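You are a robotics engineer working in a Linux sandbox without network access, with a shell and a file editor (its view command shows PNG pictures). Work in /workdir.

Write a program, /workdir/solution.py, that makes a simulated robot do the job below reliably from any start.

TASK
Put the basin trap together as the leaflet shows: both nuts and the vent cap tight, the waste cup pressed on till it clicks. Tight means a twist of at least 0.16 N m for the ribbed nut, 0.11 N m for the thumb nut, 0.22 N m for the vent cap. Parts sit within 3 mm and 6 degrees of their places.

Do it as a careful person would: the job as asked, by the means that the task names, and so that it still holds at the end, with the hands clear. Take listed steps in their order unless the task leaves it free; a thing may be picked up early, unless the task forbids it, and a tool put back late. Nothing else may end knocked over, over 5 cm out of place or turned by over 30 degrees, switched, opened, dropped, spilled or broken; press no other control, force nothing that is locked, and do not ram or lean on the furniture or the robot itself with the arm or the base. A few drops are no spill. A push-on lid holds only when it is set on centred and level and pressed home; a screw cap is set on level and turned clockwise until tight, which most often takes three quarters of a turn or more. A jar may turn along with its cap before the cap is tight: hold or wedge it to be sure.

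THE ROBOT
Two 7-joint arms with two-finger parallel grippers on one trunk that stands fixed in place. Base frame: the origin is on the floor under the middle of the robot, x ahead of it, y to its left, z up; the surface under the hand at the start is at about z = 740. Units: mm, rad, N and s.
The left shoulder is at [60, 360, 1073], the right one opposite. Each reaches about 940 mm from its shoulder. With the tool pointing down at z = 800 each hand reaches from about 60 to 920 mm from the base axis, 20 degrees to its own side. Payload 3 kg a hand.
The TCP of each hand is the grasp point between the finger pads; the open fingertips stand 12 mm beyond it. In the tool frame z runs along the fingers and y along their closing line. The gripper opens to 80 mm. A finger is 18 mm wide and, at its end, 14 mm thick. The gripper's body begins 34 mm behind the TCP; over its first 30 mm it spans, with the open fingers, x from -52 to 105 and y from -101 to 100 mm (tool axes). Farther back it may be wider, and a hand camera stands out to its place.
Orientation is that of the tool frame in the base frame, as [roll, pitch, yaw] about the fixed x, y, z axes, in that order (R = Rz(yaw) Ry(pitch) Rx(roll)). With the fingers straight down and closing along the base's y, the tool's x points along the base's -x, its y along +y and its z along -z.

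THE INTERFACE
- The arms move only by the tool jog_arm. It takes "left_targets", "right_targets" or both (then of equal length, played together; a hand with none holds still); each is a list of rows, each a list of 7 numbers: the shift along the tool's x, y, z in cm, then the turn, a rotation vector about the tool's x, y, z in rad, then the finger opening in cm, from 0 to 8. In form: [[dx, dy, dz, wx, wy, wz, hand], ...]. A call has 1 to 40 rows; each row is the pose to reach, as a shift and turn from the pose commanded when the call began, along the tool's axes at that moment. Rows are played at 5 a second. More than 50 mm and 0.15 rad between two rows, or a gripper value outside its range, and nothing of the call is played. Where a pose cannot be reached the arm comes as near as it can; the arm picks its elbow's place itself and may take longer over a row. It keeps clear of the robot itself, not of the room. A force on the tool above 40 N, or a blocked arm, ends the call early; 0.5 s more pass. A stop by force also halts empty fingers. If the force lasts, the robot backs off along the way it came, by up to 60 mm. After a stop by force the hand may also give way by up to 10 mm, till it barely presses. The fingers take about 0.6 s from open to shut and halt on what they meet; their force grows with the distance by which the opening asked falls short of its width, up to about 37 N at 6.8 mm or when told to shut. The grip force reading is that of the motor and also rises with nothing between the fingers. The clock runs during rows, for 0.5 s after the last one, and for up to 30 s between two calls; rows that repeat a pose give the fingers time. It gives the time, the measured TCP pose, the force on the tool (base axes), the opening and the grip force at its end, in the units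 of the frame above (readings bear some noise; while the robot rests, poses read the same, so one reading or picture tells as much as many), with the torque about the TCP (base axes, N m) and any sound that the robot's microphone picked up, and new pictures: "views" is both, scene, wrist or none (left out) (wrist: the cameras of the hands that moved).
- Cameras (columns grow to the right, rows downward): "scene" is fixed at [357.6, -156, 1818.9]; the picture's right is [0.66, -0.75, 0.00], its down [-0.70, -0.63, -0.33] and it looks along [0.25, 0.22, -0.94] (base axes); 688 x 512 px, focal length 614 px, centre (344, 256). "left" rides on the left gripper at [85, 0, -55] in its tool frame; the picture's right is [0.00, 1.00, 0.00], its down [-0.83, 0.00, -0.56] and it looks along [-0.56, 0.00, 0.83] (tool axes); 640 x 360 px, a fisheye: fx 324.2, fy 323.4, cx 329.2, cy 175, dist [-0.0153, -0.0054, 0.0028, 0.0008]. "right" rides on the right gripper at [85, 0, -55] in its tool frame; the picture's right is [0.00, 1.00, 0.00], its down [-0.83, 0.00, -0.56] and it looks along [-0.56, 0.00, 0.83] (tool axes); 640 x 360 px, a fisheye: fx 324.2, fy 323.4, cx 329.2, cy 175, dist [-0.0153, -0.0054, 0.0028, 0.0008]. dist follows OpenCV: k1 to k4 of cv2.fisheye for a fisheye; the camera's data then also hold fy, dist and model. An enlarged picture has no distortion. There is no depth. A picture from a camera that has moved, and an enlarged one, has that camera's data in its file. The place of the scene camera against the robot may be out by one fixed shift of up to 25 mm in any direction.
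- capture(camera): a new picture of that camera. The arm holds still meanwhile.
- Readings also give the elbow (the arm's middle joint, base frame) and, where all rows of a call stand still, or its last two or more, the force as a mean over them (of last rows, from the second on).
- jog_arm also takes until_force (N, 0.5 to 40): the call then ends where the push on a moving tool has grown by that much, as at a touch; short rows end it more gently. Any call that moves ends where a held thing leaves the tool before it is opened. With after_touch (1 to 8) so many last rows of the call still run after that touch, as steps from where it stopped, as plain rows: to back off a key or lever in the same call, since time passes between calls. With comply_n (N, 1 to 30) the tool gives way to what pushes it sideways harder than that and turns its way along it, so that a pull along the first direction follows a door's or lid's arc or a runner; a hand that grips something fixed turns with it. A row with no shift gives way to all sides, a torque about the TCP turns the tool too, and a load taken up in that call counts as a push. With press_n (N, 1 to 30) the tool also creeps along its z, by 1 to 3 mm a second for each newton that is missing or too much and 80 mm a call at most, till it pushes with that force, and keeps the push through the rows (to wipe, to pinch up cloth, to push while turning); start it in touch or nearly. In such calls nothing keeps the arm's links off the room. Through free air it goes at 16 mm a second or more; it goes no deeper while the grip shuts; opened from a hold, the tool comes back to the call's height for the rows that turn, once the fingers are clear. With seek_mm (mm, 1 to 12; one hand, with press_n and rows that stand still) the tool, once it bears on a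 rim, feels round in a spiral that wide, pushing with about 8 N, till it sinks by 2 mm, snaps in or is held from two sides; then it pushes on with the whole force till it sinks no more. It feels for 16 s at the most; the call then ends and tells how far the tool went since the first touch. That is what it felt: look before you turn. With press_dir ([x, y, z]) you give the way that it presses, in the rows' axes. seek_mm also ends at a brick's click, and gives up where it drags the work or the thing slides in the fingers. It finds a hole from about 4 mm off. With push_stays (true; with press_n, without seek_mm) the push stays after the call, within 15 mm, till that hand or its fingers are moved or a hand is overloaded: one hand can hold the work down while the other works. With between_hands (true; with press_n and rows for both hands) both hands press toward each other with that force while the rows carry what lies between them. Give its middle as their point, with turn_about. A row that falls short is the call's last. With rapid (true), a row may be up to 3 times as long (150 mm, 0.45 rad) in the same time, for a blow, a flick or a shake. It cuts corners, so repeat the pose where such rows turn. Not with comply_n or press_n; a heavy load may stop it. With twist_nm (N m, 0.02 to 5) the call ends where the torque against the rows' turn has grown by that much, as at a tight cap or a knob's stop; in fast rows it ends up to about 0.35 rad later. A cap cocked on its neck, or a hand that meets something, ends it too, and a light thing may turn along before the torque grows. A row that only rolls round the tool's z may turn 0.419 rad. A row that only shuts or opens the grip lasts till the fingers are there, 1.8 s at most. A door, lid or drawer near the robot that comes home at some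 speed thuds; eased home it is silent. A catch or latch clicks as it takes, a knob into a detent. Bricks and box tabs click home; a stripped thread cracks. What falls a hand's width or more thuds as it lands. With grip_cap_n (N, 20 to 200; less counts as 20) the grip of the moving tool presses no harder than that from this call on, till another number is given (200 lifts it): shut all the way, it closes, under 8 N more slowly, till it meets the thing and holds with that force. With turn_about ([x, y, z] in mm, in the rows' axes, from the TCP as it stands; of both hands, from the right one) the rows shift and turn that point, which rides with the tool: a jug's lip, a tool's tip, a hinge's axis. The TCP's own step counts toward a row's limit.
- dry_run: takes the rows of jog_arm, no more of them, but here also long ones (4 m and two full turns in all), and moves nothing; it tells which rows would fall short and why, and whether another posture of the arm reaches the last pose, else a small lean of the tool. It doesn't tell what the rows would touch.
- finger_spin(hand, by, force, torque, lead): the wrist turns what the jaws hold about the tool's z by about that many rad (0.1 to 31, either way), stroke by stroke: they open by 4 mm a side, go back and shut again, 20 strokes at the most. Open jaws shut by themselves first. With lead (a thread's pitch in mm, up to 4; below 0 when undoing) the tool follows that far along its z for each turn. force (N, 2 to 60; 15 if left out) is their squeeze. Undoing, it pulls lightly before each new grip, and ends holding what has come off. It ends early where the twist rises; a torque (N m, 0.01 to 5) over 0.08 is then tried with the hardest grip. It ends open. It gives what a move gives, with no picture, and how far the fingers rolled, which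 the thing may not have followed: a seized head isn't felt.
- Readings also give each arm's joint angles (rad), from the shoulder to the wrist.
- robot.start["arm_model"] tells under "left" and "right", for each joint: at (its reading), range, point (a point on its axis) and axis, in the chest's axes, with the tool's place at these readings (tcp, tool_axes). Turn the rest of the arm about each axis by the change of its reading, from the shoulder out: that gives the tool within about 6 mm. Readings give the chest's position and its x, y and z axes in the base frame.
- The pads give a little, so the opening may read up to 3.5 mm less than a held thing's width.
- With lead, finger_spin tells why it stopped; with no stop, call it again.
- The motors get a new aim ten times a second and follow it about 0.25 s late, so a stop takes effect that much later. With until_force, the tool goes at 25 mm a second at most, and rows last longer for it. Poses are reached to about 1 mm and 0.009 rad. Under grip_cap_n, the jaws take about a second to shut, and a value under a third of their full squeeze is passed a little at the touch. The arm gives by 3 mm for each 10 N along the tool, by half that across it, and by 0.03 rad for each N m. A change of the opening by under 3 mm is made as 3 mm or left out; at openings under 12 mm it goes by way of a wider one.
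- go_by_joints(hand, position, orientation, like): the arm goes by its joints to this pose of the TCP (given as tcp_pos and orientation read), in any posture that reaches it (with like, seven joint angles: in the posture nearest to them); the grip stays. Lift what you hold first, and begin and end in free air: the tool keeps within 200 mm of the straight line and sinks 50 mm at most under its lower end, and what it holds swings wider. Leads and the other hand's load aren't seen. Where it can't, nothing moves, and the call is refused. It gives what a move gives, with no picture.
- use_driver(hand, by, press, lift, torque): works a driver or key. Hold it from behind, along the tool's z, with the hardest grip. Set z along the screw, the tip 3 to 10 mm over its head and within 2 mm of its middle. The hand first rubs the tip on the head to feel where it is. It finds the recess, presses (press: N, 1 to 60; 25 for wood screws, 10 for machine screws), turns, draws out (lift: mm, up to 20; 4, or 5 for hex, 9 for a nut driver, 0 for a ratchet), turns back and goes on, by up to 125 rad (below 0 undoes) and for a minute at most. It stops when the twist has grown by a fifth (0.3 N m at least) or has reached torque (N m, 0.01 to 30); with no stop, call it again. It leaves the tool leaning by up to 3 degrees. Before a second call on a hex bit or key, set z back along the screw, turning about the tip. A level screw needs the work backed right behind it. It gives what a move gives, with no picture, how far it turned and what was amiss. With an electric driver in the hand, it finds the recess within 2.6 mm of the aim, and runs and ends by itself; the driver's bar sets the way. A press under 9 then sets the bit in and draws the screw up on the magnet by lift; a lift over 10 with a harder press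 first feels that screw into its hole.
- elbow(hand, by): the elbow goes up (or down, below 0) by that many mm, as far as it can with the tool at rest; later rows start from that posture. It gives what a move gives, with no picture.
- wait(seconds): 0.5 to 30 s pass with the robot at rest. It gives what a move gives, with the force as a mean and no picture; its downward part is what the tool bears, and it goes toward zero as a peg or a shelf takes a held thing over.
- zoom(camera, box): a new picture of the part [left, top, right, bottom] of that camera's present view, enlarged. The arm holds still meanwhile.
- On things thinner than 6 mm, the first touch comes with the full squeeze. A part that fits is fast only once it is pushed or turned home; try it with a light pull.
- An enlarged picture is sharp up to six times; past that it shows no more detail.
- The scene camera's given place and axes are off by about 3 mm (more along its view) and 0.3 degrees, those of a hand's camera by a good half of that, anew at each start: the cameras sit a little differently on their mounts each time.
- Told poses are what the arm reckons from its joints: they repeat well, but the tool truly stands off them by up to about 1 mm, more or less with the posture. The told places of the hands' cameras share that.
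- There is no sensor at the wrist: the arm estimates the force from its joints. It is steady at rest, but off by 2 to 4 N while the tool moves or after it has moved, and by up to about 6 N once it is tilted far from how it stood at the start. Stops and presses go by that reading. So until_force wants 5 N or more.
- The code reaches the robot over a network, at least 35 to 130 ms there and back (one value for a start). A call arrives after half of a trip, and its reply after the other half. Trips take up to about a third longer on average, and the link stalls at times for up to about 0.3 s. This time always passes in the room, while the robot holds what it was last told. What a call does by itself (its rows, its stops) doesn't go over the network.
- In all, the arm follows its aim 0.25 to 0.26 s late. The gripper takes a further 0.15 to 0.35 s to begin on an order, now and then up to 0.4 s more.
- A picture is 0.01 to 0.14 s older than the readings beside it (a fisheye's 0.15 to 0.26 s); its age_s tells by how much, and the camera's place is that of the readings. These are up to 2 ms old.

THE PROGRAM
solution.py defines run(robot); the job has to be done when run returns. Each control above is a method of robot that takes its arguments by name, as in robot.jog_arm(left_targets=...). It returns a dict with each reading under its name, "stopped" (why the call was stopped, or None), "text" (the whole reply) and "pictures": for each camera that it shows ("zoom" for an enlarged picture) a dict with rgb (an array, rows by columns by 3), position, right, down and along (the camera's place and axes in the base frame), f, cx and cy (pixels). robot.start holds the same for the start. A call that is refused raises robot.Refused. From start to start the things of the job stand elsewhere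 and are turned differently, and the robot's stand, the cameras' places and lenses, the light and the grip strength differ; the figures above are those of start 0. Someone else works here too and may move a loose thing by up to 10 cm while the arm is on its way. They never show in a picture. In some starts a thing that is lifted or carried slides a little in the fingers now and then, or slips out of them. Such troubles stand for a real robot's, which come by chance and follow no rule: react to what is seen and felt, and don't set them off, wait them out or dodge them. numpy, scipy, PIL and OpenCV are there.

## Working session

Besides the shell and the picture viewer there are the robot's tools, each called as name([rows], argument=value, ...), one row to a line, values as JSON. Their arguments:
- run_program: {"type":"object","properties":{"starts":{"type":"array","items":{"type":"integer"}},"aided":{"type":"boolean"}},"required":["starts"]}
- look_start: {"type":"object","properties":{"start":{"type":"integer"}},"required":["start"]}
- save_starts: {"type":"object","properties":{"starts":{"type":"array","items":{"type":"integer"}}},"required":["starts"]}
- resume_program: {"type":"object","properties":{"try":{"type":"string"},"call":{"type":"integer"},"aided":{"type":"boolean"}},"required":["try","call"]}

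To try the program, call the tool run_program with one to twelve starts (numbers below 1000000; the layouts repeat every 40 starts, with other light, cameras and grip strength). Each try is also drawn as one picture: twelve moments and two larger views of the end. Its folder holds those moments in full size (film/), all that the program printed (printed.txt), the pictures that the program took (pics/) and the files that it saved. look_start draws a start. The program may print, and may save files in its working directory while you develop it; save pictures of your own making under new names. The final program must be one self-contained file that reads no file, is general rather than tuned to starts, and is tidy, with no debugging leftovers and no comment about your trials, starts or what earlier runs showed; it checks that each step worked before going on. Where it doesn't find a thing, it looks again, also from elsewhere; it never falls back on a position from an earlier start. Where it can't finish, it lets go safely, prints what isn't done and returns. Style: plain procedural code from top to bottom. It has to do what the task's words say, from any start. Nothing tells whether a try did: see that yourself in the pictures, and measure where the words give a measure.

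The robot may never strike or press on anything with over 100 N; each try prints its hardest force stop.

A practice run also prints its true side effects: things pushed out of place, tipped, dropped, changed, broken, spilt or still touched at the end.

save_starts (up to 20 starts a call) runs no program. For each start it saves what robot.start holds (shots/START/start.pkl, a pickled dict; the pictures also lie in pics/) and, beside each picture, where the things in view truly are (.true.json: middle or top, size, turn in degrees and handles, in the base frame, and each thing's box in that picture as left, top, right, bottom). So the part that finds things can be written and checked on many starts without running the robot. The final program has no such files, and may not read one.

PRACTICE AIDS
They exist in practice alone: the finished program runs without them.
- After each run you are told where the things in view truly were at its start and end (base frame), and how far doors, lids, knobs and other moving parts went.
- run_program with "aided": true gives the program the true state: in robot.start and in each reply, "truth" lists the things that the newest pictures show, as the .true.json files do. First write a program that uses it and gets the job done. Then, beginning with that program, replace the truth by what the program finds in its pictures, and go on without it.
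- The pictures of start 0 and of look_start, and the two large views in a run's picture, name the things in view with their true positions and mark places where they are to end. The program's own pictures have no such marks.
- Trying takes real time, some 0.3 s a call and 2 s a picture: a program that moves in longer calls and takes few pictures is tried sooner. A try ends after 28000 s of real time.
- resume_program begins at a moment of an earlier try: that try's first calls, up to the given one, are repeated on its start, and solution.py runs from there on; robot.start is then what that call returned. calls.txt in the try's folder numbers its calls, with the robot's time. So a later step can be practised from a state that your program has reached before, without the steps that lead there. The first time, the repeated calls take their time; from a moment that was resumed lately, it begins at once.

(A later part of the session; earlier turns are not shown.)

```bash
cd /workdir && cat src/40*.py src/50*.py
```

```text
# ---------------------------------------------------------------- finding things in wide pictures

# log(green / red), log(green / blue) and log(green), each less that of the table top: middles, then spreads.
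COLOURS = {
    'table': ((0, 0, -0.1), (0.09, 0.08, 0.45)),
    'white': ((-0.25, -0.18, 0.3), (0.06, 0.07, 0.45)),
    'dark': ((-0.31, -0.08, -1.15), (0.11, 0.14, 0.42)),
    'wood': ((-0.47, 0.19, 0), (0.1, 0.13, 0.45)),
    'blue': ((-0.1, -0.58, -0.35), (0.16, 0.17, 0.4)),
    'red': ((-1.05, 0.08, -0.5), (0.22, 0.16, 0.4)),
    'green': ((0.3, 0.42, 0.0), (0.16, 0.15, 0.45)),
    'yellow': ((-0.43, 1.15, 0.1), (0.17, 0.36, 0.5)),
}
LOOKS = {'pipe': ('white', 'dark', 'blue'), 'washer': ('blue',), 'nut': ('white', 'dark'), 'ring': ('red',),
         'seat': ('green',), 'float': ('yellow',), 'cap': ('white', 'dark'), 'cup': ('white', 'dark', 'yellow'),
         'gasket': ('dark',), 'strainer': ('white', 'dark'), 'thumb': ('yellow',), 'cover': ('white', 'dark')}

# The things that stay on the table are told by patches seen from above: colour, height, x and y ranges, weight.
# Their x points away from the robot and their y to its left.
PATCHES = {
    'trap': [('wood', 12, (-50, 50), (-110, 110), 2), ('wood', 12, (-62, 62), (-122, 122), -1),
             ('white', 100, (-18, 18), (-125, 62), 2), ('white', 100, (-30, 30), (-137, 74), -1)],
    'board': [('wood', 11, (-30, 30), (-145, 145), 2), ('wood', 11, (-40, 40), (-155, 155), -1),
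              ('table', 11, (-30, 30), (-145, 145), -2), ('table', 11, (-40, 40), (-155, 155), 1)],
    'leaflet': [('table', 0, (-116, -96), (-210, 210), 1), ('table', 0, (-96, -76), (-210, 210), -1),
                ('white', 0, (-96, -76), (-210, 210), 0.5),
                ('table', 40, (-86, -46), (-230, 230), 1), ('table', 40, (-86, -46), (-210, 210), -1.5)],
}
# Their solid blocks: x, y and z ranges.
BLOCKS = {
    'trap': [((-50, 50), (-110, 110), (0, 12)), ((-34, 34), (-55, 55), (0, 66)), ((-24, 24), (-69, 69), (0, 122)),
             ((-24, 24), (-132, -45), (76, 128)), ((-21, 21), (-66, -24), (0, 145))],
    'board': [((-30, 30), (-145, 145), (0, 17))],
    'leaflet': [((-96 + 0.5 * z, 97), (-210, 210), (z, z + 5)) for z in range(0, 265, 5)],
}
CELL = 3.0
GRID = np.stack(np.meshgrid(np.arange(240, 1200, CELL), np.arange(-760, 860, CELL), indexing='ij'), -1)
BARE = np.zeros(GRID.shape[:2], bool)  # where the table top has been seen


def placed(name, points):
    """Points of a fixture's own frame in the base frame."""
    middle, yaw = FIXTURES[name]
    return middle + np.asarray(points, float) @ turn(UP * yaw).T


def ground(point):
    """The height of what a part would lie on at this place."""
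    for name in ('trap', 'board'):
        middle, yaw = FIXTURES[name]
        x, y, z = BLOCKS[name][0]
        if (np.abs((point - middle) @ turn(UP * yaw))[:2] < [x[1], y[1]]).all():
            return TABLE + z[1]
    return TABLE


def tint_of(rgb):
    light = np.log(cv2.GaussianBlur(rgb.astype(np.float32), (0, 0), 0.6) + 10)
    return np.dstack([light[..., 1] - light[..., 0], light[..., 1] - light[..., 2], light[..., 1]])


def table_tint(rgb):
    """The tint that the green table top has in a wide picture."""
    tint = tint_of(rgb)
    greenish = (tint[..., 0] > 0.12) & (tint[..., 1] > 0.03)
    return np.median(tint[greenish] if greenish.any() else tint.reshape(-1, 3), 0)


def colour_maps(rgb, table):
    """For each colour, how likely each pixel is to be of it."""
    tint = tint_of(rgb) - table
    near = {colour: (1 + (((tint - np.float32(middle)) / np.float32(spread)) ** 2).sum(2) / 6) ** -5
            for colour, (middle, spread) in COLOURS.items()}
    total = sum(near.values()) + 1e-5
    return {colour: m / total for colour, m in near.items()}


def colour_share(picture, table, name, fit):
    """How much of what a close picture should show of a part has the part's colour."""
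    frame = swing(UP, fit.axis)
    points = SKIN[name].reshape(-1, 3)[::3]
    points = points[in_sight(points, (picture['position'] - fit.foot) @ frame, [(name, 0), *stack_under(name, fit.foot)])]
    small = cv2.resize(picture['rgb'], None, fx=0.25, fy=0.25, interpolation=cv2.INTER_AREA)
    colours = colour_maps(small, table)
    u, v = np.clip(project(picture, fit.foot + points @ frame.T) / 4, 0, np.array(small.shape[1::-1]) - 1).astype(int).T
    shown = picture['hidden'][4 * v, 4 * u] == 0
    return sum(colours[colour][v, u] for colour in LOOKS[name]) @ shown / (shown.sum() + 1)


def as_view(picture, hand_at, hand_axes, width):
    """A hand's wide picture with its colour maps; what the hand itself covers is marked as hidden."""
    view = dict(picture, colours=colour_maps(picture['rgb'], table_tint(picture['rgb'])))
    view['hidden'] = cv2.dilate(finger_mask(view, hand_at, hand_axes, width), np.ones((9, 9), np.uint8))
    view['hidden'][-36:] = 1
    view['hidden'][:, :16] = 1
    view['hidden'][:, -16:] = 1
    return view


def from_above(views, colours, z):
    """How much of these colours the views show, on the whole, at each cell of the level z."""
    points = np.dstack([GRID, np.full(GRID.shape[:2], z)])
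    total, count = 0, 0.05
    for view in views:
        levels = view.setdefault('levels', {})
        if z not in levels:
            pixels = project(view, points).astype(np.float32)
            steep = unit(view['position'] - points)[..., 2].astype(np.float32)
            levels[z] = pixels, steep ** 4 * cv2.remap(1 - view['hidden'], pixels, None, cv2.INTER_NEAREST)
        pixels, weight = levels[z]
        total = total + weight * cv2.remap(sum(view['colours'][c] for c in colours), pixels, None, cv2.INTER_LINEAR)
        count = count + weight
    return total / count


def find_fixture(views, name, allowed):
    """The foot's middle, the yaw and the fit (0 to 1) of the place among the allowed cells that suits a fixture best."""
    patches = PATCHES[name]
    maps = {(colour, z): from_above(views, [colour], TABLE + z) for colour, z, *_ in patches}
    reach = np.arange(-84, 85) * CELL
    x, y = np.meshgrid(reach, reach, indexing='ij')
    best = -1, None, None
    for yaw in np.radians(np.arange(-40, 41, 2)):
        u, v = x * np.cos(yaw) + y * np.sin(yaw), y * np.cos(yaw) - x * np.sin(yaw)
        kernels = {key: np.zeros(x.shape, np.float32) for key in maps}
        for colour, z, (u0, u1), (v0, v1), weight in patches:
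            inside = np.minimum(np.minimum(u - u0, u1 - u), np.minimum(v - v0, v1 - v))
            kernels[colour, z] += weight * np.clip(inside / CELL + 0.5, 0, 1)
        score = sum(cv2.filter2D(maps[key], -1, kernels[key], borderType=cv2.BORDER_CONSTANT) for key in maps)
        score = np.where(allowed, score / sum(np.maximum(k, 0).sum() for k in kernels.values()), -1)
        if score.max() > best[0]:
            best = float(score.max()), np.r_[GRID.reshape(-1, 2)[score.argmax()], TABLE], yaw
    return best[1], best[2], best[0]


def hide_fixtures(view):
    """Marks what the trap's body, the parts on it and the leaflet cover in a view as hidden."""
    for name in MOUNTED:
        paint_hull(view['hidden'], view, hull_points(name, *PARTS[name]))
    for name, blocks in (('trap', BLOCKS['trap'][1:]), ('leaflet', BLOCKS['leaflet'])):
        for x, y, z in blocks:
            cuts = np.linspace(*y, 7)
            for piece in zip(cuts, cuts[1:]):
                paint_hull(view['hidden'], view, placed(name, box_corners(x, piece, z)))
    view['levels'] = {}


def outline_fit(views, name, foot, axis):
    """Shifts a part over the table to where its outline best bounds its colour in all views. Gives the foot and the fit."""
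    rings = foot + SKIN[name] @ swing(UP, axis).T
    middle = middle_of(name, foot, axis)
    shifts = np.array([(x, y, 0) for x in range(-14, 15) for y in range(-14, 15)], float)
    total, count = np.zeros(len(shifts)), 0.15
    for view in views:
        pixels = project(view, rings)
        low, high = pixels.min((0, 1)).astype(int) - 4, pixels.max((0, 1)).astype(int) + 6
        if (low < -20).any() or (high > [660, 380]).any():
            continue
        shape = np.zeros((high - low)[::-1], np.uint8)
        cv2.polylines(shape, np.round((pixels - low) * 16).astype(np.int32), True, 1, shift=4)
        shape = cv2.morphologyEx(shape, cv2.MORPH_CLOSE, np.ones((2, 2), np.uint8), anchor=(0, 0))
        inner = (shape - 0.2 * cv2.erode(shape, np.ones((7, 7), np.uint8))).astype(np.float32)
        outer = (cv2.dilate(shape, np.ones((7, 7), np.uint8)) - shape).astype(np.float32)
        size, centre = tuple(int(n) for n in high - low + 60), tuple(float(c) for c in (low + high - 1) / 2)
        seen = cv2.getRectSubPix(1 - view['hidden'].astype(np.float32), size, centre)
        seen[:max(0, 30 - low[1])] = 0
        colour = seen * cv2.getRectSubPix(sum(view['colours'][c] for c in LOOKS[name]), size, centre)
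        sums = [cv2.matchTemplate(m, band / band.sum(), cv2.TM_CCORR) for band in (inner, outer) for m in (colour, seen)]
        u, v = np.clip(project(view, middle + shifts) - project(view, middle) + 30.5, 0, 60).astype(int).T
        inside, inside_seen, outside, outside_seen = (s[v, u] for s in sums)
        weight = (inside_seen * outside_seen) * unit(view['position'] - middle)[2] ** 2
        total += weight * (inside / (inside_seen + 0.01) - outside / (outside_seen + 0.01))
        count = count + weight
    best = np.argmax(total / count)
    return foot + shifts[best], float((total / count)[best])


def likely_places(views, name):
    """Places on the table where a spot of the part's colour and size stands out."""
    r = np.hypot(*np.mgrid[-16:17, -16:17]) * CELL
    spot = (r <= RADIUS[name]) & (r >= (BORE[name] if name in RINGS else 0))
    halo = (r <= RADIUS[name] + 15) & ~spot
    spots = cv2.filter2D(from_above(views, LOOKS[name], TABLE + 18), -1, spot / spot.sum() - halo / halo.sum())
    on_table = cv2.GaussianBlur(from_above(views, ('table', 'wood'), TABLE), (0, 0), 35 / CELL) > 0.25
    peaks = np.flatnonzero((spots == cv2.dilate(spots, np.ones((11, 11), np.uint8))) & (spots > 0.08) & on_table)
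    places = [GRID.reshape(-1, 2)[k] for k in peaks[np.argsort(-spots.ravel()[peaks])][:14]]
    return [np.r_[place, ground(np.r_[place, 0])] for place in places]


def find_parts(views, names):
    """Shares the spots in the views out among these parts. Gives foot, axis and fit of each part that gets one."""
    places, found = [], {}
    for row, name in enumerate(names):
        for place in likely_places(views, name):
            foot, fit = outline_fit(views, name, place, UP)
            column = next((k for k, other in enumerate(places) if np.linalg.norm((other - foot)[:2]) < 19), len(places))
            if name in PARTS and fit > 0.3 and np.linalg.norm(PARTS[name][0] - foot) < 12:
                fit += 0.15
            if fit > 0.3 and fit > found.get((row, column), (0, 0, 0))[2]:
                found[row, column] = foot, UP, fit
                places += [foot] * (column == len(places))
    fits = np.zeros((len(names), len(places)))
    for key, (foot, axis, fit) in found.items():
        fits[key] = fit
    return {names[key[0]]: found[key] for key in zip(*linear_sum_assignment(-fits ** 2)) if key in found}


def likely_poses(views, name):
    """For each spot of the views that may be this part, standing or fallen, its poses there; the likeliest come first."""
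    axes = [leaning(tilt, towards) for tilt in set(RESTS[name][:45 if name in RINGS else None])
            for towards in (np.radians(np.arange(0, 360, 30)) if np.sin(tilt) > 0.1 else [0])]
    others = [middle_of(other, *PARTS[other]) for other in STEPS if other in PARTS and other not in LAST_SEEN]
    spots = []
    for place in likely_places(views, name):
        if all(np.linalg.norm((place - other)[:2]) > 19 for other in others):
            poses = []
            for axis in axes:
                foot, fit = outline_fit(views, name, laid(name, place, axis), axis)
                foot, fit = outline_fit(views, name, foot, axis) if fit > 0.2 else (foot, fit)
                if all(np.linalg.norm((middle_of(name, foot, axis) - other)[:2]) > 19 for other in others):
                    poses.append((foot, axis, fit))
            spots.append(sorted(poses, key=lambda pose: -pose[2]))
    return sorted((poses for poses in spots if poses and poses[0][2] > 0.25), key=lambda poses: -poses[0][2])


# ---------------------------------------------------------------- reach and clearance

def chain(hand, joints):
    """For rows of joint angles: the points and the directions of the joints' axes, and the tool's place and axes."""
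    model = ARMS[hand]['model']
    spin, shift = np.tile(np.eye(3), (len(joints), 1, 1)), np.zeros((len(joints), 3))
    points, directions = [], []
    for k in range(7):
        points.append(spin @ model['point'][k] + shift)
        directions.append(spin @ model['axis'][k])
        spin = turn(directions[k] * (joints[:, k] - model['at'][k])[:, None]) @ spin
        shift = points[k] - spin @ model['point'][k]
    return np.stack(points, 1), np.stack(directions, 1), spin @ model['tcp'] + shift, spin @ model['tool_axes'].T


def solve_joints(hand, ats, axes, joints):
    """Joint angles for tool poses, sought from the given ones, and how far each set stays from the joints' ends."""
    low, high = ARMS[hand]['model']['range'].T
    for damping in np.geomspace(100, 3, 30):
        points, directions, at, frames = chain(hand, joints)
        miss = np.c_[ats - at, 300 * Rotation.from_matrix(axes @ frames.transpose(0, 2, 1)).as_rotvec()]
        rates = np.concatenate([np.cross(directions, at[:, None] - points), 300 * directions], 2)
        step = rates @ np.linalg.solve(rates.transpose(0, 2, 1) @ rates + damping ** 2 * np.eye(6), miss[..., None])
        joints = np.clip(joints + np.clip(step[..., 0], -0.4, 0.4), low, high)
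    leeway = np.minimum(joints - low, high - joints).min(1)
    return joints, np.where(np.linalg.norm(miss, axis=1) < 0.5, leeway, -1)


def box_skin(x, y, z, step):
    """Points on the faces of a box."""
    sides = [np.linspace(a, b, int(np.ceil((b - a) / step)) + 1) for a, b in (x, y, z)]
    grid = np.stack(np.meshgrid(*sides), -1).reshape(-1, 3)
    return grid[((grid == grid.min(0)) | (grid == grid.max(0))).any(1)]


# The gripper's body, its camera and the last two links in the tool frame, and the lower half of a ball round a link.
HAND = np.vstack([*[box_skin((-x, x), (-101, 101), (z, z), 11) for x, z in zip(np.linspace(21, 30, 6), np.linspace(-33, -100, 6))],
                  box_skin((-52, -26), (-17, 17), (-90, -48), 12), box_skin((26, 76), (-14, 14), (-95, -60), 14),
                  [88, 0, -57] + box_skin((-13, 13), (-13, 13), (-13, 13), 9) @ turn([0, 0.59, 0]),
                  box_skin((-33, 33), (44, 92), (-157, -106), 16), box_skin((-12, 12), (-101, -44), (-150, -106), 16),
                  *[circle(45 if z > -160 else 49, z, 24) for z in range(-106, -300, -24)]])
BALL = np.vstack([circle(62 * np.sin(a), -62 * np.cos(a), int(3 + 22 * np.sin(a))) for a in np.arange(0.1, 1.6, 0.28)])


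def tool_points(opening, holds=None):
    """Points all over the hand, its fingers and what they hold, in the tool frame."""
    gap = opening / 2
    finger = np.vstack([box_skin((-9, 9), (gap, gap + 15), (-12, 12), 5), box_skin((-11, 11), (gap + 5, gap + 28), (-34, -22), 8)])
    load = [hull_points(holds['name'], holds['foot'], holds['axis'])] if holds else []
    return np.vstack([HAND, finger, finger * [1, -1, 1], *load])


def arm_points(hand, joints, tool):
    """Points all over the tool and under the forearm, for rows of joint angles."""
    points, directions, at, axes = chain(hand, joints)
    links = [points[:, 4:5] + s * (points[:, 3:4] - points[:, 4:5]) + BALL for s in np.arange(0, 1.1, 0.12)]
    return np.concatenate([at[:, None] + tool @ axes.transpose(0, 2, 1), *links], 1)


def elbow_up(hand, ats, axes):
    """The arm's usual posture for tool poses, and how many mm it is short of full stretch (below 0: out of reach)."""
    model = ARMS[hand]['model']
    roll = model['axis'][6] @ model['tool_axes'][2]
    seeds = np.tile([0, 0.5, 0, 1.7, 0, 0.94, 0], (len(ats), 1))
    seeds[:, 0] = bearing(hand, ats) * model['axis'][0][2]
    seeds[:, 6] = (bearing(hand, ats) - heading(hand, ats, axes)) * roll
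    joints, leeway = solve_joints(hand, ats, axes, seeds)
    shoulder, elbow, wrist = chain(hand, joints)[0][:, [0, 3, 4]].transpose(1, 0, 2)
    spare = sum(np.linalg.norm(link, axis=1) for link in (elbow - shoulder, wrist - elbow)) - np.linalg.norm(wrist - shoulder, axis=1)
    return joints, np.where(leeway > 0.03, spare, -1)


def cells_of(points):
    """The rows and columns of the grid that lie under these points."""
    cells = np.clip(np.round((points[..., :2] - GRID[0, 0]) / CELL), 0, np.array(GRID.shape[:2]) - 1).astype(np.int32)
    return cells[..., 0], cells[..., 1]


def heights(parts, skip=()):
    """The height of the fixtures and of these parts at each cell."""
    solids = [placed(name, box_corners(*block)) for name in FIXTURES for block in BLOCKS[name]]
    for name, (foot, axis) in parts.items():
        rims = hull_points(name, foot, axis).reshape(-1, 20, 3)
        solids += [] if name in skip else list(np.concatenate([rims, np.roll(rims, 1, 0)], 1))
    field = np.full(GRID.shape[:2], TABLE, np.float32)
    for points in sorted(solids, key=lambda solid: solid[:, 2].max()):
        cv2.fillConvexPoly(field, cv2.convexHull(np.stack(cells_of(points)[::-1], 1)), float(points[:, 2].max()))
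    return field


def widened(field, margin):
    size = 2 * round(margin / CELL) + 1
    return cv2.dilate(field, cv2.getStructuringElement(cv2.MORPH_ELLIPSE, (size, size)))


def room(points, field, floor):
    """How many mm, up to 21, each set of points keeps from all that stands out of the floor; -1 if it meets something."""
    cells, kept = cells_of(points), np.full(len(points), -1.0)
    for margin in (0, 3, 6, 9, 15, 21):
        tops = widened(field, margin)[cells]
        kept[(points[..., 2] >= np.where(tops > floor + 0.5, tops + min(margin, 9), floor)).all(1)] = margin
    return kept


def ease(hand, ats, axes, tool, field, floor):
    """How well the arm stands at each of these tool poses; below 0 it can't, or it comes too near something."""
    joints, spare = elbow_up(hand, ats, axes)
    kept = room(arm_points(hand, joints, tool), field, floor)
    twist = np.abs(heading(hand, ats, axes) - easy_yaw(hand, ats))
    merit = 10 + np.sqrt(np.clip(kept, 0, 15)) * 2 + np.sqrt(np.clip(spare, 0, 64)) - 0.4 * twist ** 2
    return np.where((kept >= 3) & (spare > 1.5) & (twist < 2.55), merit, -1)


Pose = namedtuple('Pose', 'hand at axes ease')


def easiest(poses):
    """The easiest of these poses; None if the arm can take none of them."""
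    return max((pose for pose in poses if pose.ease >= 0), key=lambda pose: pose.ease, default=None)


def poses_over(hand, at, tool, field, floor):
    """The choices of holding the tool straight down at a place, all round."""
    frames = np.array([tool_axes(easy_yaw(hand, at) + yaw) for yaw in np.linspace(-2.2, 2.2, 23)])
    return [Pose(hand, at, *choice) for choice in zip(frames, ease(hand, np.tile(at, (23, 1)), frames, tool, field, floor))]


def resting_pose(hand):
    shoulder = ARMS[hand]['shoulder']
    return shoulder + [290, 70 * np.sign(shoulder[1]), 50], tool_axes(0)


def park(robot, hand):
    """Takes a hand up and to its own side."""
    if np.linalg.norm(ARMS[hand]['at'] - resting_pose(hand)[0]) > 70:
        pass_over(robot, hand, *resting_pose(hand))


def travel(robot, hand, at, axes, opening=None):
    """Takes a hand to a pose, with the other one out of the way."""
    for other in ARMS:
        if other != hand and 'steadies' not in ARMS[other]:
            park(robot, other)
    pass_over(robot, hand, at, axes, opening)


def pass_over(robot, hand, at, axes, opening=None):
    """Takes a hand to a pose along a path that rises over whatever stands between."""
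    arm = ARMS[hand]
    poses = [(arm['at'], arm['axes'])] + poses_between(hand, (arm['at'], arm['axes']), (at, axes), 25)
    ats, frames = (np.array(column) for column in zip(*poses))
    tool = np.vstack([tool_points(width, arm['holds']) for width in {arm['width'], opening or arm['width']}])
    points = arm_points(hand, elbow_up(hand, ats, frames)[0], tool)
    levels = ats[:, 2] + np.maximum(widened(heights(PARTS), 27)[cells_of(points)] + 15 - points[..., 2], 0).max(1)
    index = np.arange(len(levels))
    levels = (levels - 18 * np.maximum(np.abs(index[:, None] - index) - 1, 0)).max(1)
    levels = np.minimum(np.maximum.accumulate(levels), np.maximum.accumulate(levels[::-1])[::-1])
    ats[:, 2] = levels
    stopped = levels[0] > arm['at'][2] + 2 and move(robot, hand, ats[0])['stopped']
    arm['opening'] = arm['opening'] if opening is None else opening
    stopped = stopped or follow(robot, hand, list(zip(ats, frames))[1:])['stopped']
    stopped = stopped or move(robot, hand, at, axes, step=15, rest=3)['stopped']
    if stopped or np.linalg.norm(arm['at'] - at) > 6:
        raise Trouble(f'the {hand} hand did not get through ({stopped or "out of reach"})')
```

```bash
cd /workdir && cat src/60*.py src/65*.py src/70*.py
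```

```text
# ---------------------------------------------------------------- looking over the table

def look_at(robot, spots):
    """Wide views of these spots of the table, each by the hand on its side."""
    views = []
    for x, y in sorted(spots, key=lambda spot: (spot[1] < 0, spot)):
        hand = 'right' if y < 0 else 'left'
        arm = ARMS[hand]
        offset = np.array([max(x - 50, 340), np.clip(y, -560, 600)]) - arm['shoulder'][:2]
        at = np.r_[arm['shoulder'][:2] + offset * min(1, 700 / np.linalg.norm(offset)), 1100]
        travel(robot, hand, at, tool_axes(0, np.arctan2(x - at[0] + 60, 450) - 0.59), 80)
        picture = robot.capture(camera=hand)['pictures'][hand]
        arm.setdefault('table tint', table_tint(picture['rgb']))
        picture = dict(picture, position=picture['position'] + arm['axes'] @ arm['lens_shift'] + arm['bias'])
        views.append(as_view(picture, arm['at'], arm['axes'], arm['width']))
    return views


def table_spots(rows, columns):
    """Spots of the table, given from the trap."""
    middle = FIXTURES['trap'][0]
    return [(middle[0] + x, middle[1] + y) for x in rows for y in columns]


def note_parts(views):
    """Brings the places of the loose parts up to date with what these views show. Those that have moved are in doubt."""
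    for view in views:
        hide_fixtures(view)
    shown = from_above(views, COLOURS, TABLE) > 0.85
    names = [name for name in STEPS if name not in MOUNTED and (name not in PARTS or shown[cells_of(PARTS[name][0])])]
    found = find_parts(views, names)
    for name in names:
        if name in PARTS and (name not in found or np.linalg.norm(found[name][0] - PARTS[name][0]) > 12):
            LAST_SEEN[name] = (found.get(name) or PARTS[name])[0]
        if name in found and (name in LAST_SEEN or name not in PARTS):
            PARTS[name] = found[name][:2]


def survey(robot):
    """Finds the trap, the board, the leaflet and the parts."""
    views = []
    for spots in ([(x, y) for x in (550, 770) for y in (-170, 170)], [(x, y) for x in (430, 660, 900) for y in (-330, 0, 330)]):
        views += look_at(robot, spots)
        middle, yaw, fit = find_fixture(views, 'trap', True)
        if fit > 0.35:
            break
    else:
        raise Trouble('the trap is not to be seen')
    FIXTURES['trap'] = middle, yaw
    distance = np.linalg.norm(GRID - middle[:2], axis=-1)
    for rows, columns in (((-90, 130), (-400, 450)), ((-170, 40, 250), (-300, 0, 300, 560))):
        views += look_at(robot, table_spots(rows, columns))
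        FIXTURES['trap'] = find_fixture(views, 'trap', distance < 40)[:2]
        FIXTURES['board'] = find_fixture(views, 'board', distance > 150)[:2]
        FIXTURES['leaflet'] = find_fixture(views, 'leaflet', (GRID[..., 0] > middle[0] + 120) & (distance < 550))[:2]
        note_parts(views)
        LAST_SEEN.clear()
        if all(name in PARTS for name in STEPS):
            break
    BARE[:] = from_above(views, ['table'], TABLE) > 0.6
    for name in STEPS:
        if name not in PARTS:
            LAST_SEEN[name] = middle
    PARTS['inlet'], PARTS['vent'] = ((rim, UP) for rim in placed('trap', [(0, 45, 125), (0, -45, 145)]))


def calibrate(robot, hand):
    """Finds how a hand's camera sits on its mount, by looking at one thing from three sides."""
    arm = ARMS[hand]
    for name in sorted(PARTS, key=lambda name: (name in STEPS, np.linalg.norm(PARTS[name][0] - arm['shoulder']))):
        foot = PARTS[name][0]
        at = foot + UP * (HEIGHT[name] + 55)
        frames = np.array([tool_axes(easy_yaw(hand, at) + yaw) for yaw in (1.7, 0, -1.7)])
        if name in RINGS or ease(hand, np.tile(at, (3, 1)), frames, tool_points(80), heights(PARTS), TABLE).min() < 0:
            continue
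        sights = []
        for axes in frames:
            travel(robot, hand, at, axes, 80)
            sights.append((arm['axes'], measure(robot, hand, name, foot, sideways=9, depth=7, above=-10)))
        rows = np.vstack([np.c_[np.eye(2), -axes[:2, :2]] for axes, fit in sights])
        seen = np.array([fit.foot for axes, fit in sights])
        answer = np.linalg.lstsq(rows, seen[:, :2].ravel(), rcond=None)[0]
        if min(fit.share for axes, fit in sights) > 0.7 and np.abs(rows @ answer - seen[:, :2].ravel()).max() < 0.7:
            arm['lens_shift'] = np.r_[answer[2:], seen[:, 2].mean() - foot[2]]
            return
    raise Trouble(f'the {hand} camera could not be set right')


def viewpoints(name, foot, axis=UP):
    """The easiest pose of each hand over a place from which it sees a part there, the easier one first."""
    at, field = middle_of(name, foot, axis), heights(PARTS)
    at[2] = max(hull_points(name, foot, axis)[:, 2].max() + 45, widened(field, 30)[cells_of(at)] - 15)
    poses = [easiest(poses_over(hand, at, tool_points(80), field, TABLE)) for hand in ARMS]
    return {pose.hand: pose for pose in sorted(filter(None, poses), key=lambda pose: -pose.ease)}


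def measure_necks(robot):
    """Measures the necks with each hand that gets over them, and makes the hands agree on where they are."""
    measured = []
    for hand, arm in ARMS.items():
        for neck in sorted(('inlet', 'vent'), key=lambda neck: neck not in measured):
            pose = viewpoints(neck, PARTS[neck][0]).get(hand)
            if not pose or (neck in measured and arm['bias'].any()):
                continue
            travel(robot, hand, pose.at, pose.axes, 80)
            fit = measure(robot, hand, neck, PARTS[neck][0], sideways=9, depth=2)
            if fit.share < 0.7:
                raise Trouble(f'the {TITLE[neck]} is not where it seemed to be')
            off = (fit.foot - PARTS[neck][0]) * [1, 1, 0]
            if neck in measured:
                arm['bias'], arm['at'] = -off, arm['at'] - off
            else:
                PARTS[neck] = PARTS[neck][0] + off, UP
                measured.append(neck)
    if len(measured) < 2:
        raise Trouble('the trap is out of reach')
    middle, across = (PARTS['inlet'][0] + PARTS['vent'][0]) / 2, PARTS['inlet'][0] - PARTS['vent'][0]
    FIXTURES['trap'] = np.r_[middle[:2], TABLE], np.arctan2(-across[0], across[1])


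# ---------------------------------------------------------------- looking for a part that has gone astray

def forget(name):
    """Notes that a part isn't where it was thought to be, and gives the trouble to raise."""
    foot, axis = PARTS.pop(name)
    LAST_SEEN[name] = middle_of(name, foot, axis)
    return Trouble(f'the {TITLE[name]} is not where it should be')


def examine(robot, hand, name, guesses, loose):
    """The fit that a close picture bears out best, starting from these guesses at a part's foot and axis; None if none."""
    picture = close_up(robot, hand, np.vstack([hull_points(name, *guess) for guess in guesses]), 12)
    fits = [fit_part(picture, name, foot, axis, 8, 5, 0.3 * (loose or abs(axis[2]) < 0.99), -99, stack_under(name, foot))
            for foot, axis in guesses]
    for fit in sorted(fits, key=lambda fit: -fit.support):
        if fit.share > 0.72 and colour_share(picture, ARMS[hand]['table tint'], name, fit) > 0.35:
            return fit


def found(name, fit):
    foot, axis = fit.foot, fit.axis
    if name in EITHER_WAY_UP and axis[2] < 0:
        foot, axis = foot + axis * HEIGHT[name], -axis
    PARTS[name] = foot, axis
    LAST_SEEN.pop(name)


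def find_on_neck(robot, name):
    """Looks for a part on its neck, from where it belongs up to where it may have caught."""
    step = STEPS[name]
    rim = PARTS[step.neck][0]
    guesses = [(rim + UP * z, UP) for z in np.arange(step.home, max(step.set_on, step.home) + 12, 8)]
    if name in RINGS:
        for towards in np.radians(np.arange(0, 360, 45)):
            axis = leaning(0.45, towards)
            guesses.append((rim + UP * (step.set_on - 5) + 2 * axis * [1, 1, 0], axis))
    for pose in viewpoints(name, rim + UP * step.set_on).values():
        travel(robot, pose.hand, pose.at, pose.axes, 80)
        fit = examine(robot, pose.hand, name, guesses, True)
        if fit:
            return fit


def find_on_table(robot, name, spots):
    """Looks for a part, standing or fallen, in wide views of these spots, and then closely where it seems to be."""
    views = look_at(robot, spots)
    note_parts(views)
    PARTS.pop(name, None)
    for poses in likely_poses(views, name)[:3]:
        guesses = [(foot, axis) for k, (foot, axis, fit) in enumerate(poses) if k < 3 or abs(axis[2]) > 0.99]
        guesses += [(foot + axis * HEIGHT[name], -axis) for foot, axis in guesses if abs(axis[2]) < 0.99]
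        for pose in list(viewpoints(name, *guesses[0]).values())[:1]:
            travel(robot, pose.hand, pose.at, pose.axes, 80)
            fit = examine(robot, pose.hand, name, guesses, False)
            if fit:
                middle = middle_of(name, fit.foot, fit.axis)
                rests = laid(name, np.r_[middle[:2], ground(middle)], fit.axis)
                return fit._replace(foot=rests) if abs(rests[2] - fit.foot[2]) < 3 else fit


def search(robot, name):
    """Looks for a part where it was last seen, then all over the table."""
    x, y = place = LAST_SEEN[name][:2]
    PARTS.pop(name, None)
    at_neck = np.linalg.norm(place - PARTS[STEPS[name].neck][0][:2]) < 60 and all(n in MOUNTED for n in steps_before(name))
    fit = (at_neck and find_on_neck(robot, name)
           or find_on_table(robot, name, [(x - 70, y - 70), (x - 70, y + 70), (x + 110, y)])
           or find_on_table(robot, name, table_spots((-120, 110), (-450, -150, 150, 450))))
    if not fit:
        raise Trouble(f'the {TITLE[name]} is not to be seen')
    found(name, fit)


# ---------------------------------------------------------------- taking and putting down

LEANS = np.linspace(-1.1, 0.8, 20)


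def wall_span(name):
    """From where to where, as radii, a pair of flat pads holds a ring's wall."""
    return np.sqrt(BORE[name] ** 2 - 64), RADIUS[name]


def grip_width(name, axis):
    return GRIP[name][1] if name in RINGS or upright(axis) else 2 * RADIUS[name] - 0.8


def open_for(name, axis=UP):
    """How far the jaws stand open to go round a part or a ring's wall."""
    if name in RINGS:
        return np.ptp(wall_span(name)) + (9 if upright(axis) else 14)
    return min(grip_width(name, axis) + (15 if upright(axis) else 22), 80)


def on_neck(name, foot):
    rim = PARTS[STEPS[name].neck][0]
    return np.linalg.norm((foot - rim)[:2]) < 25 and foot[2] > rim[2] - 45


def neck_and_parts(name):
    """The neck of a part and all parts that go on it."""
    return [STEPS[name].neck] + [other for other in STEPS if STEPS[other].neck == STEPS[name].neck]


def grip_place(name, foot, axis, axes, lift=0.0):
    """Where the tool holds a part when it has these axes. A tilted ring is taken at its high side."""
    pointing, closing = axes[:, 2], axes[:, 1]
    lowest = FINGERTIP * -pointing[2] + 9 * np.hypot(*pointing[:2])
    if name in RINGS:
        side = closing if upright(axis) or closing @ axis < 0 else -closing
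        return foot + unit(side - axis * (side @ axis)) * np.mean(wall_span(name)) + UP * (GRIP[name][0] + lowest)
    if upright(axis):
        return foot + axis * GRIP[name][0] + UP * lowest - 4 * pointing * [1, 1, 0]
    at, z = foot + axis * WAIST[name] - 3 * pointing, hull_points(name, foot, axis)[:, 2]
    return np.r_[at[:2], max(at[2], z.min() + 1.5 + lift + lowest, z.max() - 30)]


def grips(hand, name, foot, axis, parts, leans):
    """The choices of gripping a part that lies among these other parts."""
    yaws = easy_yaw(hand, foot) + np.linspace(-2.5, 2.5, 51 if len(leans) == 1 else 26)
    if np.hypot(*axis[:2]) > 0.15:
        yaws = np.arctan2(axis[1], axis[0]) + np.array([0, np.pi]) + np.pi / 2 * (name in RINGS)
    lifts = [0, 12] if not upright(axis) and RADIUS[name] > 15 and name not in RINGS else [0]
    ways = [(tool_axes(yaw, lean), lift) for lean in leans for yaw in yaws for lift in lifts if not lift or abs(lean) < 0.01]
    ats, frames = np.array([grip_place(name, foot, axis, *way) for way in ways]), np.array([way[0] for way in ways])
    field, floor = heights(parts, [name]), min(ground(foot), hull_points(name, foot, axis)[:, 2].min() + 3)
    if on_neck(name, foot):
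        field, floor = heights(parts, neck_and_parts(name)), ats[:, 2].min() - FINGERTIP - 0.2
    merits = ease(hand, ats, frames, tool_points(open_for(name, axis) + 4), field, floor)
    behind = ((hull_points(name, foot, axis) - ats[:, None]) @ frames)[..., 2].min(1) < 2.5 - PALM
    return [Pose(hand, at, axes, merit - 4 * abs(axes[2, 0]) - lift / 4)
            for at, (axes, lift), merit, bad in zip(ats, ways, merits, behind) if not bad]


def over_neck(hand, name, parts):
    """The choices of holding a part where it is set on."""
    rim = PARTS[STEPS[name].neck][0]
    at = rim + UP * (STEPS[name].set_on + GRIP[name][0] + FINGERTIP)
    tool = tool_points(open_for(name))
    if name in RINGS:
        tool = (tool_points(40) + [0, np.mean(wall_span(name)), 0]) @ turn([HOOK[name], 0, 0]).T
        tool = np.vstack([tool, tool * [1, -1, 1]])
    return poses_over(hand, at + UP * 8 * (name in RINGS), tool, heights(parts, neck_and_parts(name)), rim[2])


def straight_grip(name, foot, axis, parts):
    """The easiest grip from straight above by a hand that also gets to the part's neck, if the part can be set on so."""
    options = []
    for hand in ARMS:
        there = easiest(over_neck(hand, name, parts))
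        if there and (upright(axis) or name in RINGS):
            options += [grip._replace(ease=min(grip.ease, there.ease) + 0.3 * max(grip.ease, there.ease))
                        for grip in grips(hand, name, foot, axis, parts, [0]) if grip.ease >= 0]
    return easiest(options)


def hold_of(name, at, axes):
    """How a part that stands as noted would sit in the tool."""
    foot, axis = PARTS[name]
    return {'name': name, 'foot': (foot - at) @ axes, 'axis': axis @ axes, 'width': grip_width(name, axis)}


def aim_at(robot, name, grip):
    """Looks at a part from over a grip, and gives the grip as it suits the part's true place."""
    (foot, axis), level = PARTS[name], abs(PARTS[name][1][2]) > 0.99
    fit = measure(robot, grip.hand, name, foot, axis, sideways=9, depth=1.5, tilt=0 if level else 0.2, above=-99)
    if fit.share < 0.7:
        raise forget(name)
    yaw = turn(UP * (0 if level else np.arctan2(*fit.axis[1::-1]) - np.arctan2(*axis[1::-1])))
    middle, eye = middle_of(name, foot, axis), hand_camera(grip.hand)['position']
    sight = middle_of(name, fit.foot, fit.axis) - eye
    seen = eye + sight * (middle[2] - eye[2]) / sight[2]
    PARTS[name] = seen + yaw @ (foot - middle), yaw @ axis
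    return grip._replace(at=seen + yaw @ (grip.at - middle), axes=yaw @ grip.axes)


def take(robot, name, grip):
    """Grips a part and lifts it."""
    hand, arm, axis = grip.hand, ARMS[grip.hand], PARTS[name][1]
    over = max(hull_points(name, *PARTS[name])[:, 2].max() + FINGERTIP + 18 - grip.at[2], 25)
    travel(robot, hand, grip.at + UP * over, grip.axes, open_for(name, axis))
    _, at, axes, _ = aim_at(robot, name, grip)
    move(robot, hand, at + UP * (over - 12), axes, rest=1)
    if name in RINGS:
        stopped = move(robot, hand, at - UP * 5, axes, step=4, until_force=5)['stopped']
        touched = arm['at'][2] + GRIP[name][0] - at[2] if stopped else 0
        at = at + UP * touched
        clear = touched < 3.5 and not move(robot, hand, at, axes, rest=2)['stopped']
    else:
        move(robot, hand, at, axes, step=5, rest=2, until_force=8)
        clear = arm['at'][2] < at[2] + 2.5
    if clear:
        move(robot, hand, at, axes, 0, rest=4, grip_cap_n=20 if name in RINGS else 200)
    if not clear or abs(arm['width'] - grip_width(name, axis)) > 2.6:
        move(robot, hand, opening=open_for(name, axis), rest=3)
        move(robot, hand, at + UP * over, axes, step=8)
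        raise forget(name)
    arm['holds'] = dict(hold_of(name, arm['at'], arm['axes']), width=arm['width'])
    del PARTS[name]
    if move(robot, hand, at + UP * 25, axes, step=8, until_force=25 if on_neck(name, at) else None)['stopped']:
        LAST_SEEN[name] = at
        let_go(robot, hand, over)
        raise Trouble(f'the {TITLE[name]} is stuck')


def check_load(robot, hand):
    """Measures how a part sits in the fingers."""
    arm, holds = ARMS[hand], ARMS[hand]['holds']
    for reach, tilt in ((3, 0.12), (10, 0.5)):
        fit = measure(robot, hand, holds['name'], *load_pose(hand), sideways=reach, depth=reach, tilt=tilt)
        if fit.share > 0.65:
            holds.update(foot=(fit.foot - arm['at']) @ arm['axes'], axis=fit.axis @ arm['axes'])
            return
    raise Trouble(f"the {TITLE[holds['name']]} is not to be made out in the fingers")


def let_go(robot, hand, rise):
    """Opens the jaws a little and draws the hand up by so many mm."""
    arm = ARMS[hand]
    holds, arm['holds'] = arm['holds'], None
    at, axes, opening = arm['at'], arm['axes'], arm['width'] + 13
    if holds and holds['name'] in RINGS:
        at = at - axes[:, 1] * np.sign(holds['foot'][1]) * (2.5 if holds['name'] == 'gasket' else 0)
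        opening = {'washer': 18, 'ring': 17, 'gasket': 16}[holds['name']]
    move(robot, hand, at, axes, opening, rest=5)
    move(robot, hand, at + UP * rise, axes, step=8)


def free_spots(name, near):
    """Places on the bare table with room for a part and the fingers round it; the nearest and handiest come first."""
    free = (cv2.morphologyEx(BARE.astype(np.uint8), cv2.MORPH_CLOSE, np.ones((25, 25), np.uint8)) > 0) & (heights(PARTS, [name]) <= TABLE)
    room_round = cv2.distanceTransform(np.pad(free, 1).astype(np.uint8), cv2.DIST_L2, 3)[1:-1:10, 1:-1:10] * CELL
    wide = room_round > RADIUS[name] + 40
    spots, rim = GRID[::10, ::10][wide], PARTS[STEPS[name].neck][0]
    cost = (np.linalg.norm(spots - near[:2], axis=1) + 2 * np.linalg.norm(spots - rim[:2] + [150, 0], axis=1)
            - 3 * np.minimum(room_round[wide], 110))
    return [np.r_[spot, TABLE] for spot in spots[np.argsort(cost)]]


def landing(holds, lean):
    """For a held part that is put down at this lean: the height of the tool over the table, and how badly it turns out.

    That is infinite where the hand would meet the table."""
    name, axes = holds['name'], tool_axes(0, lean)
    part = (hull_points(name, holds['foot'], holds['axis']) @ axes[2]).min()
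    fingers = FINGERTIP * np.cos(lean) + 9 * abs(np.sin(lean))
    height, tilt = max(-part, fingers + 1), tilt_of(axes @ holds['axis'])
    rest = RESTS[name][round(np.degrees(tilt))]
    near = RESTS[name][np.clip(round(np.degrees(tilt)) + np.array([-8, 8]), 0, 180)]
    cost = 30 * near.max() + 12 * abs(tilt - rest) + (height + part) / 3 + abs(lean)
    return height, cost if height + (HAND @ axes[2]).min() > 5 else np.inf


def stand(hand, holds, spot, lean):
    """The easiest pose at this lean in which a hand puts a part on a spot."""
    frames = np.array([tool_axes(easy_yaw(hand, spot) + yaw, lean) for yaw in np.linspace(-2.3, 2.3, 13)])
    ats = spot + UP * landing(holds, lean)[0] - frames @ middle_of(holds['name'], holds['foot'], holds['axis']) * [1, 1, 0]
    merits = ease(hand, ats + UP, frames, tool_points(holds['width'] + 15, holds), heights(PARTS, [holds['name']]), TABLE)
    return easiest(Pose(hand, *choice) for choice in zip(ats, frames, merits))


def put_down(robot, down):
    """Puts the part that a hand holds on the table."""
    arm, name = ARMS[down.hand], ARMS[down.hand]['holds']['name']
    travel(robot, down.hand, down.at + UP * 20, down.axes)
    move(robot, down.hand, down.at - UP * 5, down.axes, step=4, until_force=6)
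    foot, axis = load_pose(down.hand)
    let_go(robot, down.hand, max(hull_points(name, foot, axis)[:, 2].max() + 30 - arm['at'][2], 25))
    PARTS[name] = np.r_[foot[:2], TABLE], UP
    if tilt_of(axis) > 0.3:
        LAST_SEEN[name] = middle_of(name, foot, axis)


def bring(robot, name, later):
    """Puts a part more upright if it has fallen, and on a spot where it can be taken from straight above,
    also once the parts stand as in later. Tells whether a way to do so was found."""
    foot, axis = PARTS[name]
    leans = [0] if name in RINGS or on_neck(name, foot) else LEANS
    best = {}
    for grip in sorted((grip for hand in ARMS for grip in grips(hand, name, foot, axis, PARTS, leans)), key=lambda grip: grip.ease):
        if grip.ease >= 0:
            best[grip.hand, *np.round(axis @ grip.axes, 2)] = grip, hold_of(name, grip.at, grip.axes)
    ways = [(landing(holds, lean)[1] - grip.ease / 2, grip, holds, lean) for grip, holds in best.values() for lean in LEANS]
    ways = sorted((way for way in ways if way[0] < np.inf), key=lambda way: way[0])
    handy = (spot for spot in free_spots(name, foot)[:60] if straight_grip(name, spot, UP, later))
    spots = [spot for _, spot in zip(range(8), handy)] if ways else []
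    for cost, grip, holds, lean in ways[:40]:
        for spot in spots:
            if stand(grip.hand, holds, spot, lean):
                take(robot, name, grip)
                put_down(robot, stand(grip.hand, ARMS[grip.hand]['holds'], spot, lean) or stand(grip.hand, holds, spot, lean))
                return True
    return False


def fetch(robot, name):
    """Takes a part so that it can be set on; one that has fallen or stands badly is first put right. Gives the hand."""
    for _ in range(5):
        if name in LAST_SEEN:
            search(robot, name)
        grip = straight_grip(name, *PARTS[name], PARTS)
        if grip:
            take(robot, name, grip)
            return grip.hand
        if not bring(robot, name, PARTS):
            LAST_SEEN[name] = middle_of(name, *PARTS[name])
            break
    raise Trouble(f'no hand gets at the {TITLE[name]}')


def clear_away(robot):
    """Puts whatever a hand still holds on the table."""
    for hand, arm in ARMS.items():
        if arm['holds']:
            lean = min(LEANS, key=lambda lean: landing(arm['holds'], lean)[1])
            downs = (stand(hand, arm['holds'], spot, lean) for spot in free_spots(arm['holds']['name'], arm['at'])[:60])
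            down = next(filter(None, downs), None)
            if not down:
                raise Trouble(f"there is no room to put the {TITLE[arm['holds']['name']]} down")
            put_down(robot, down)
```

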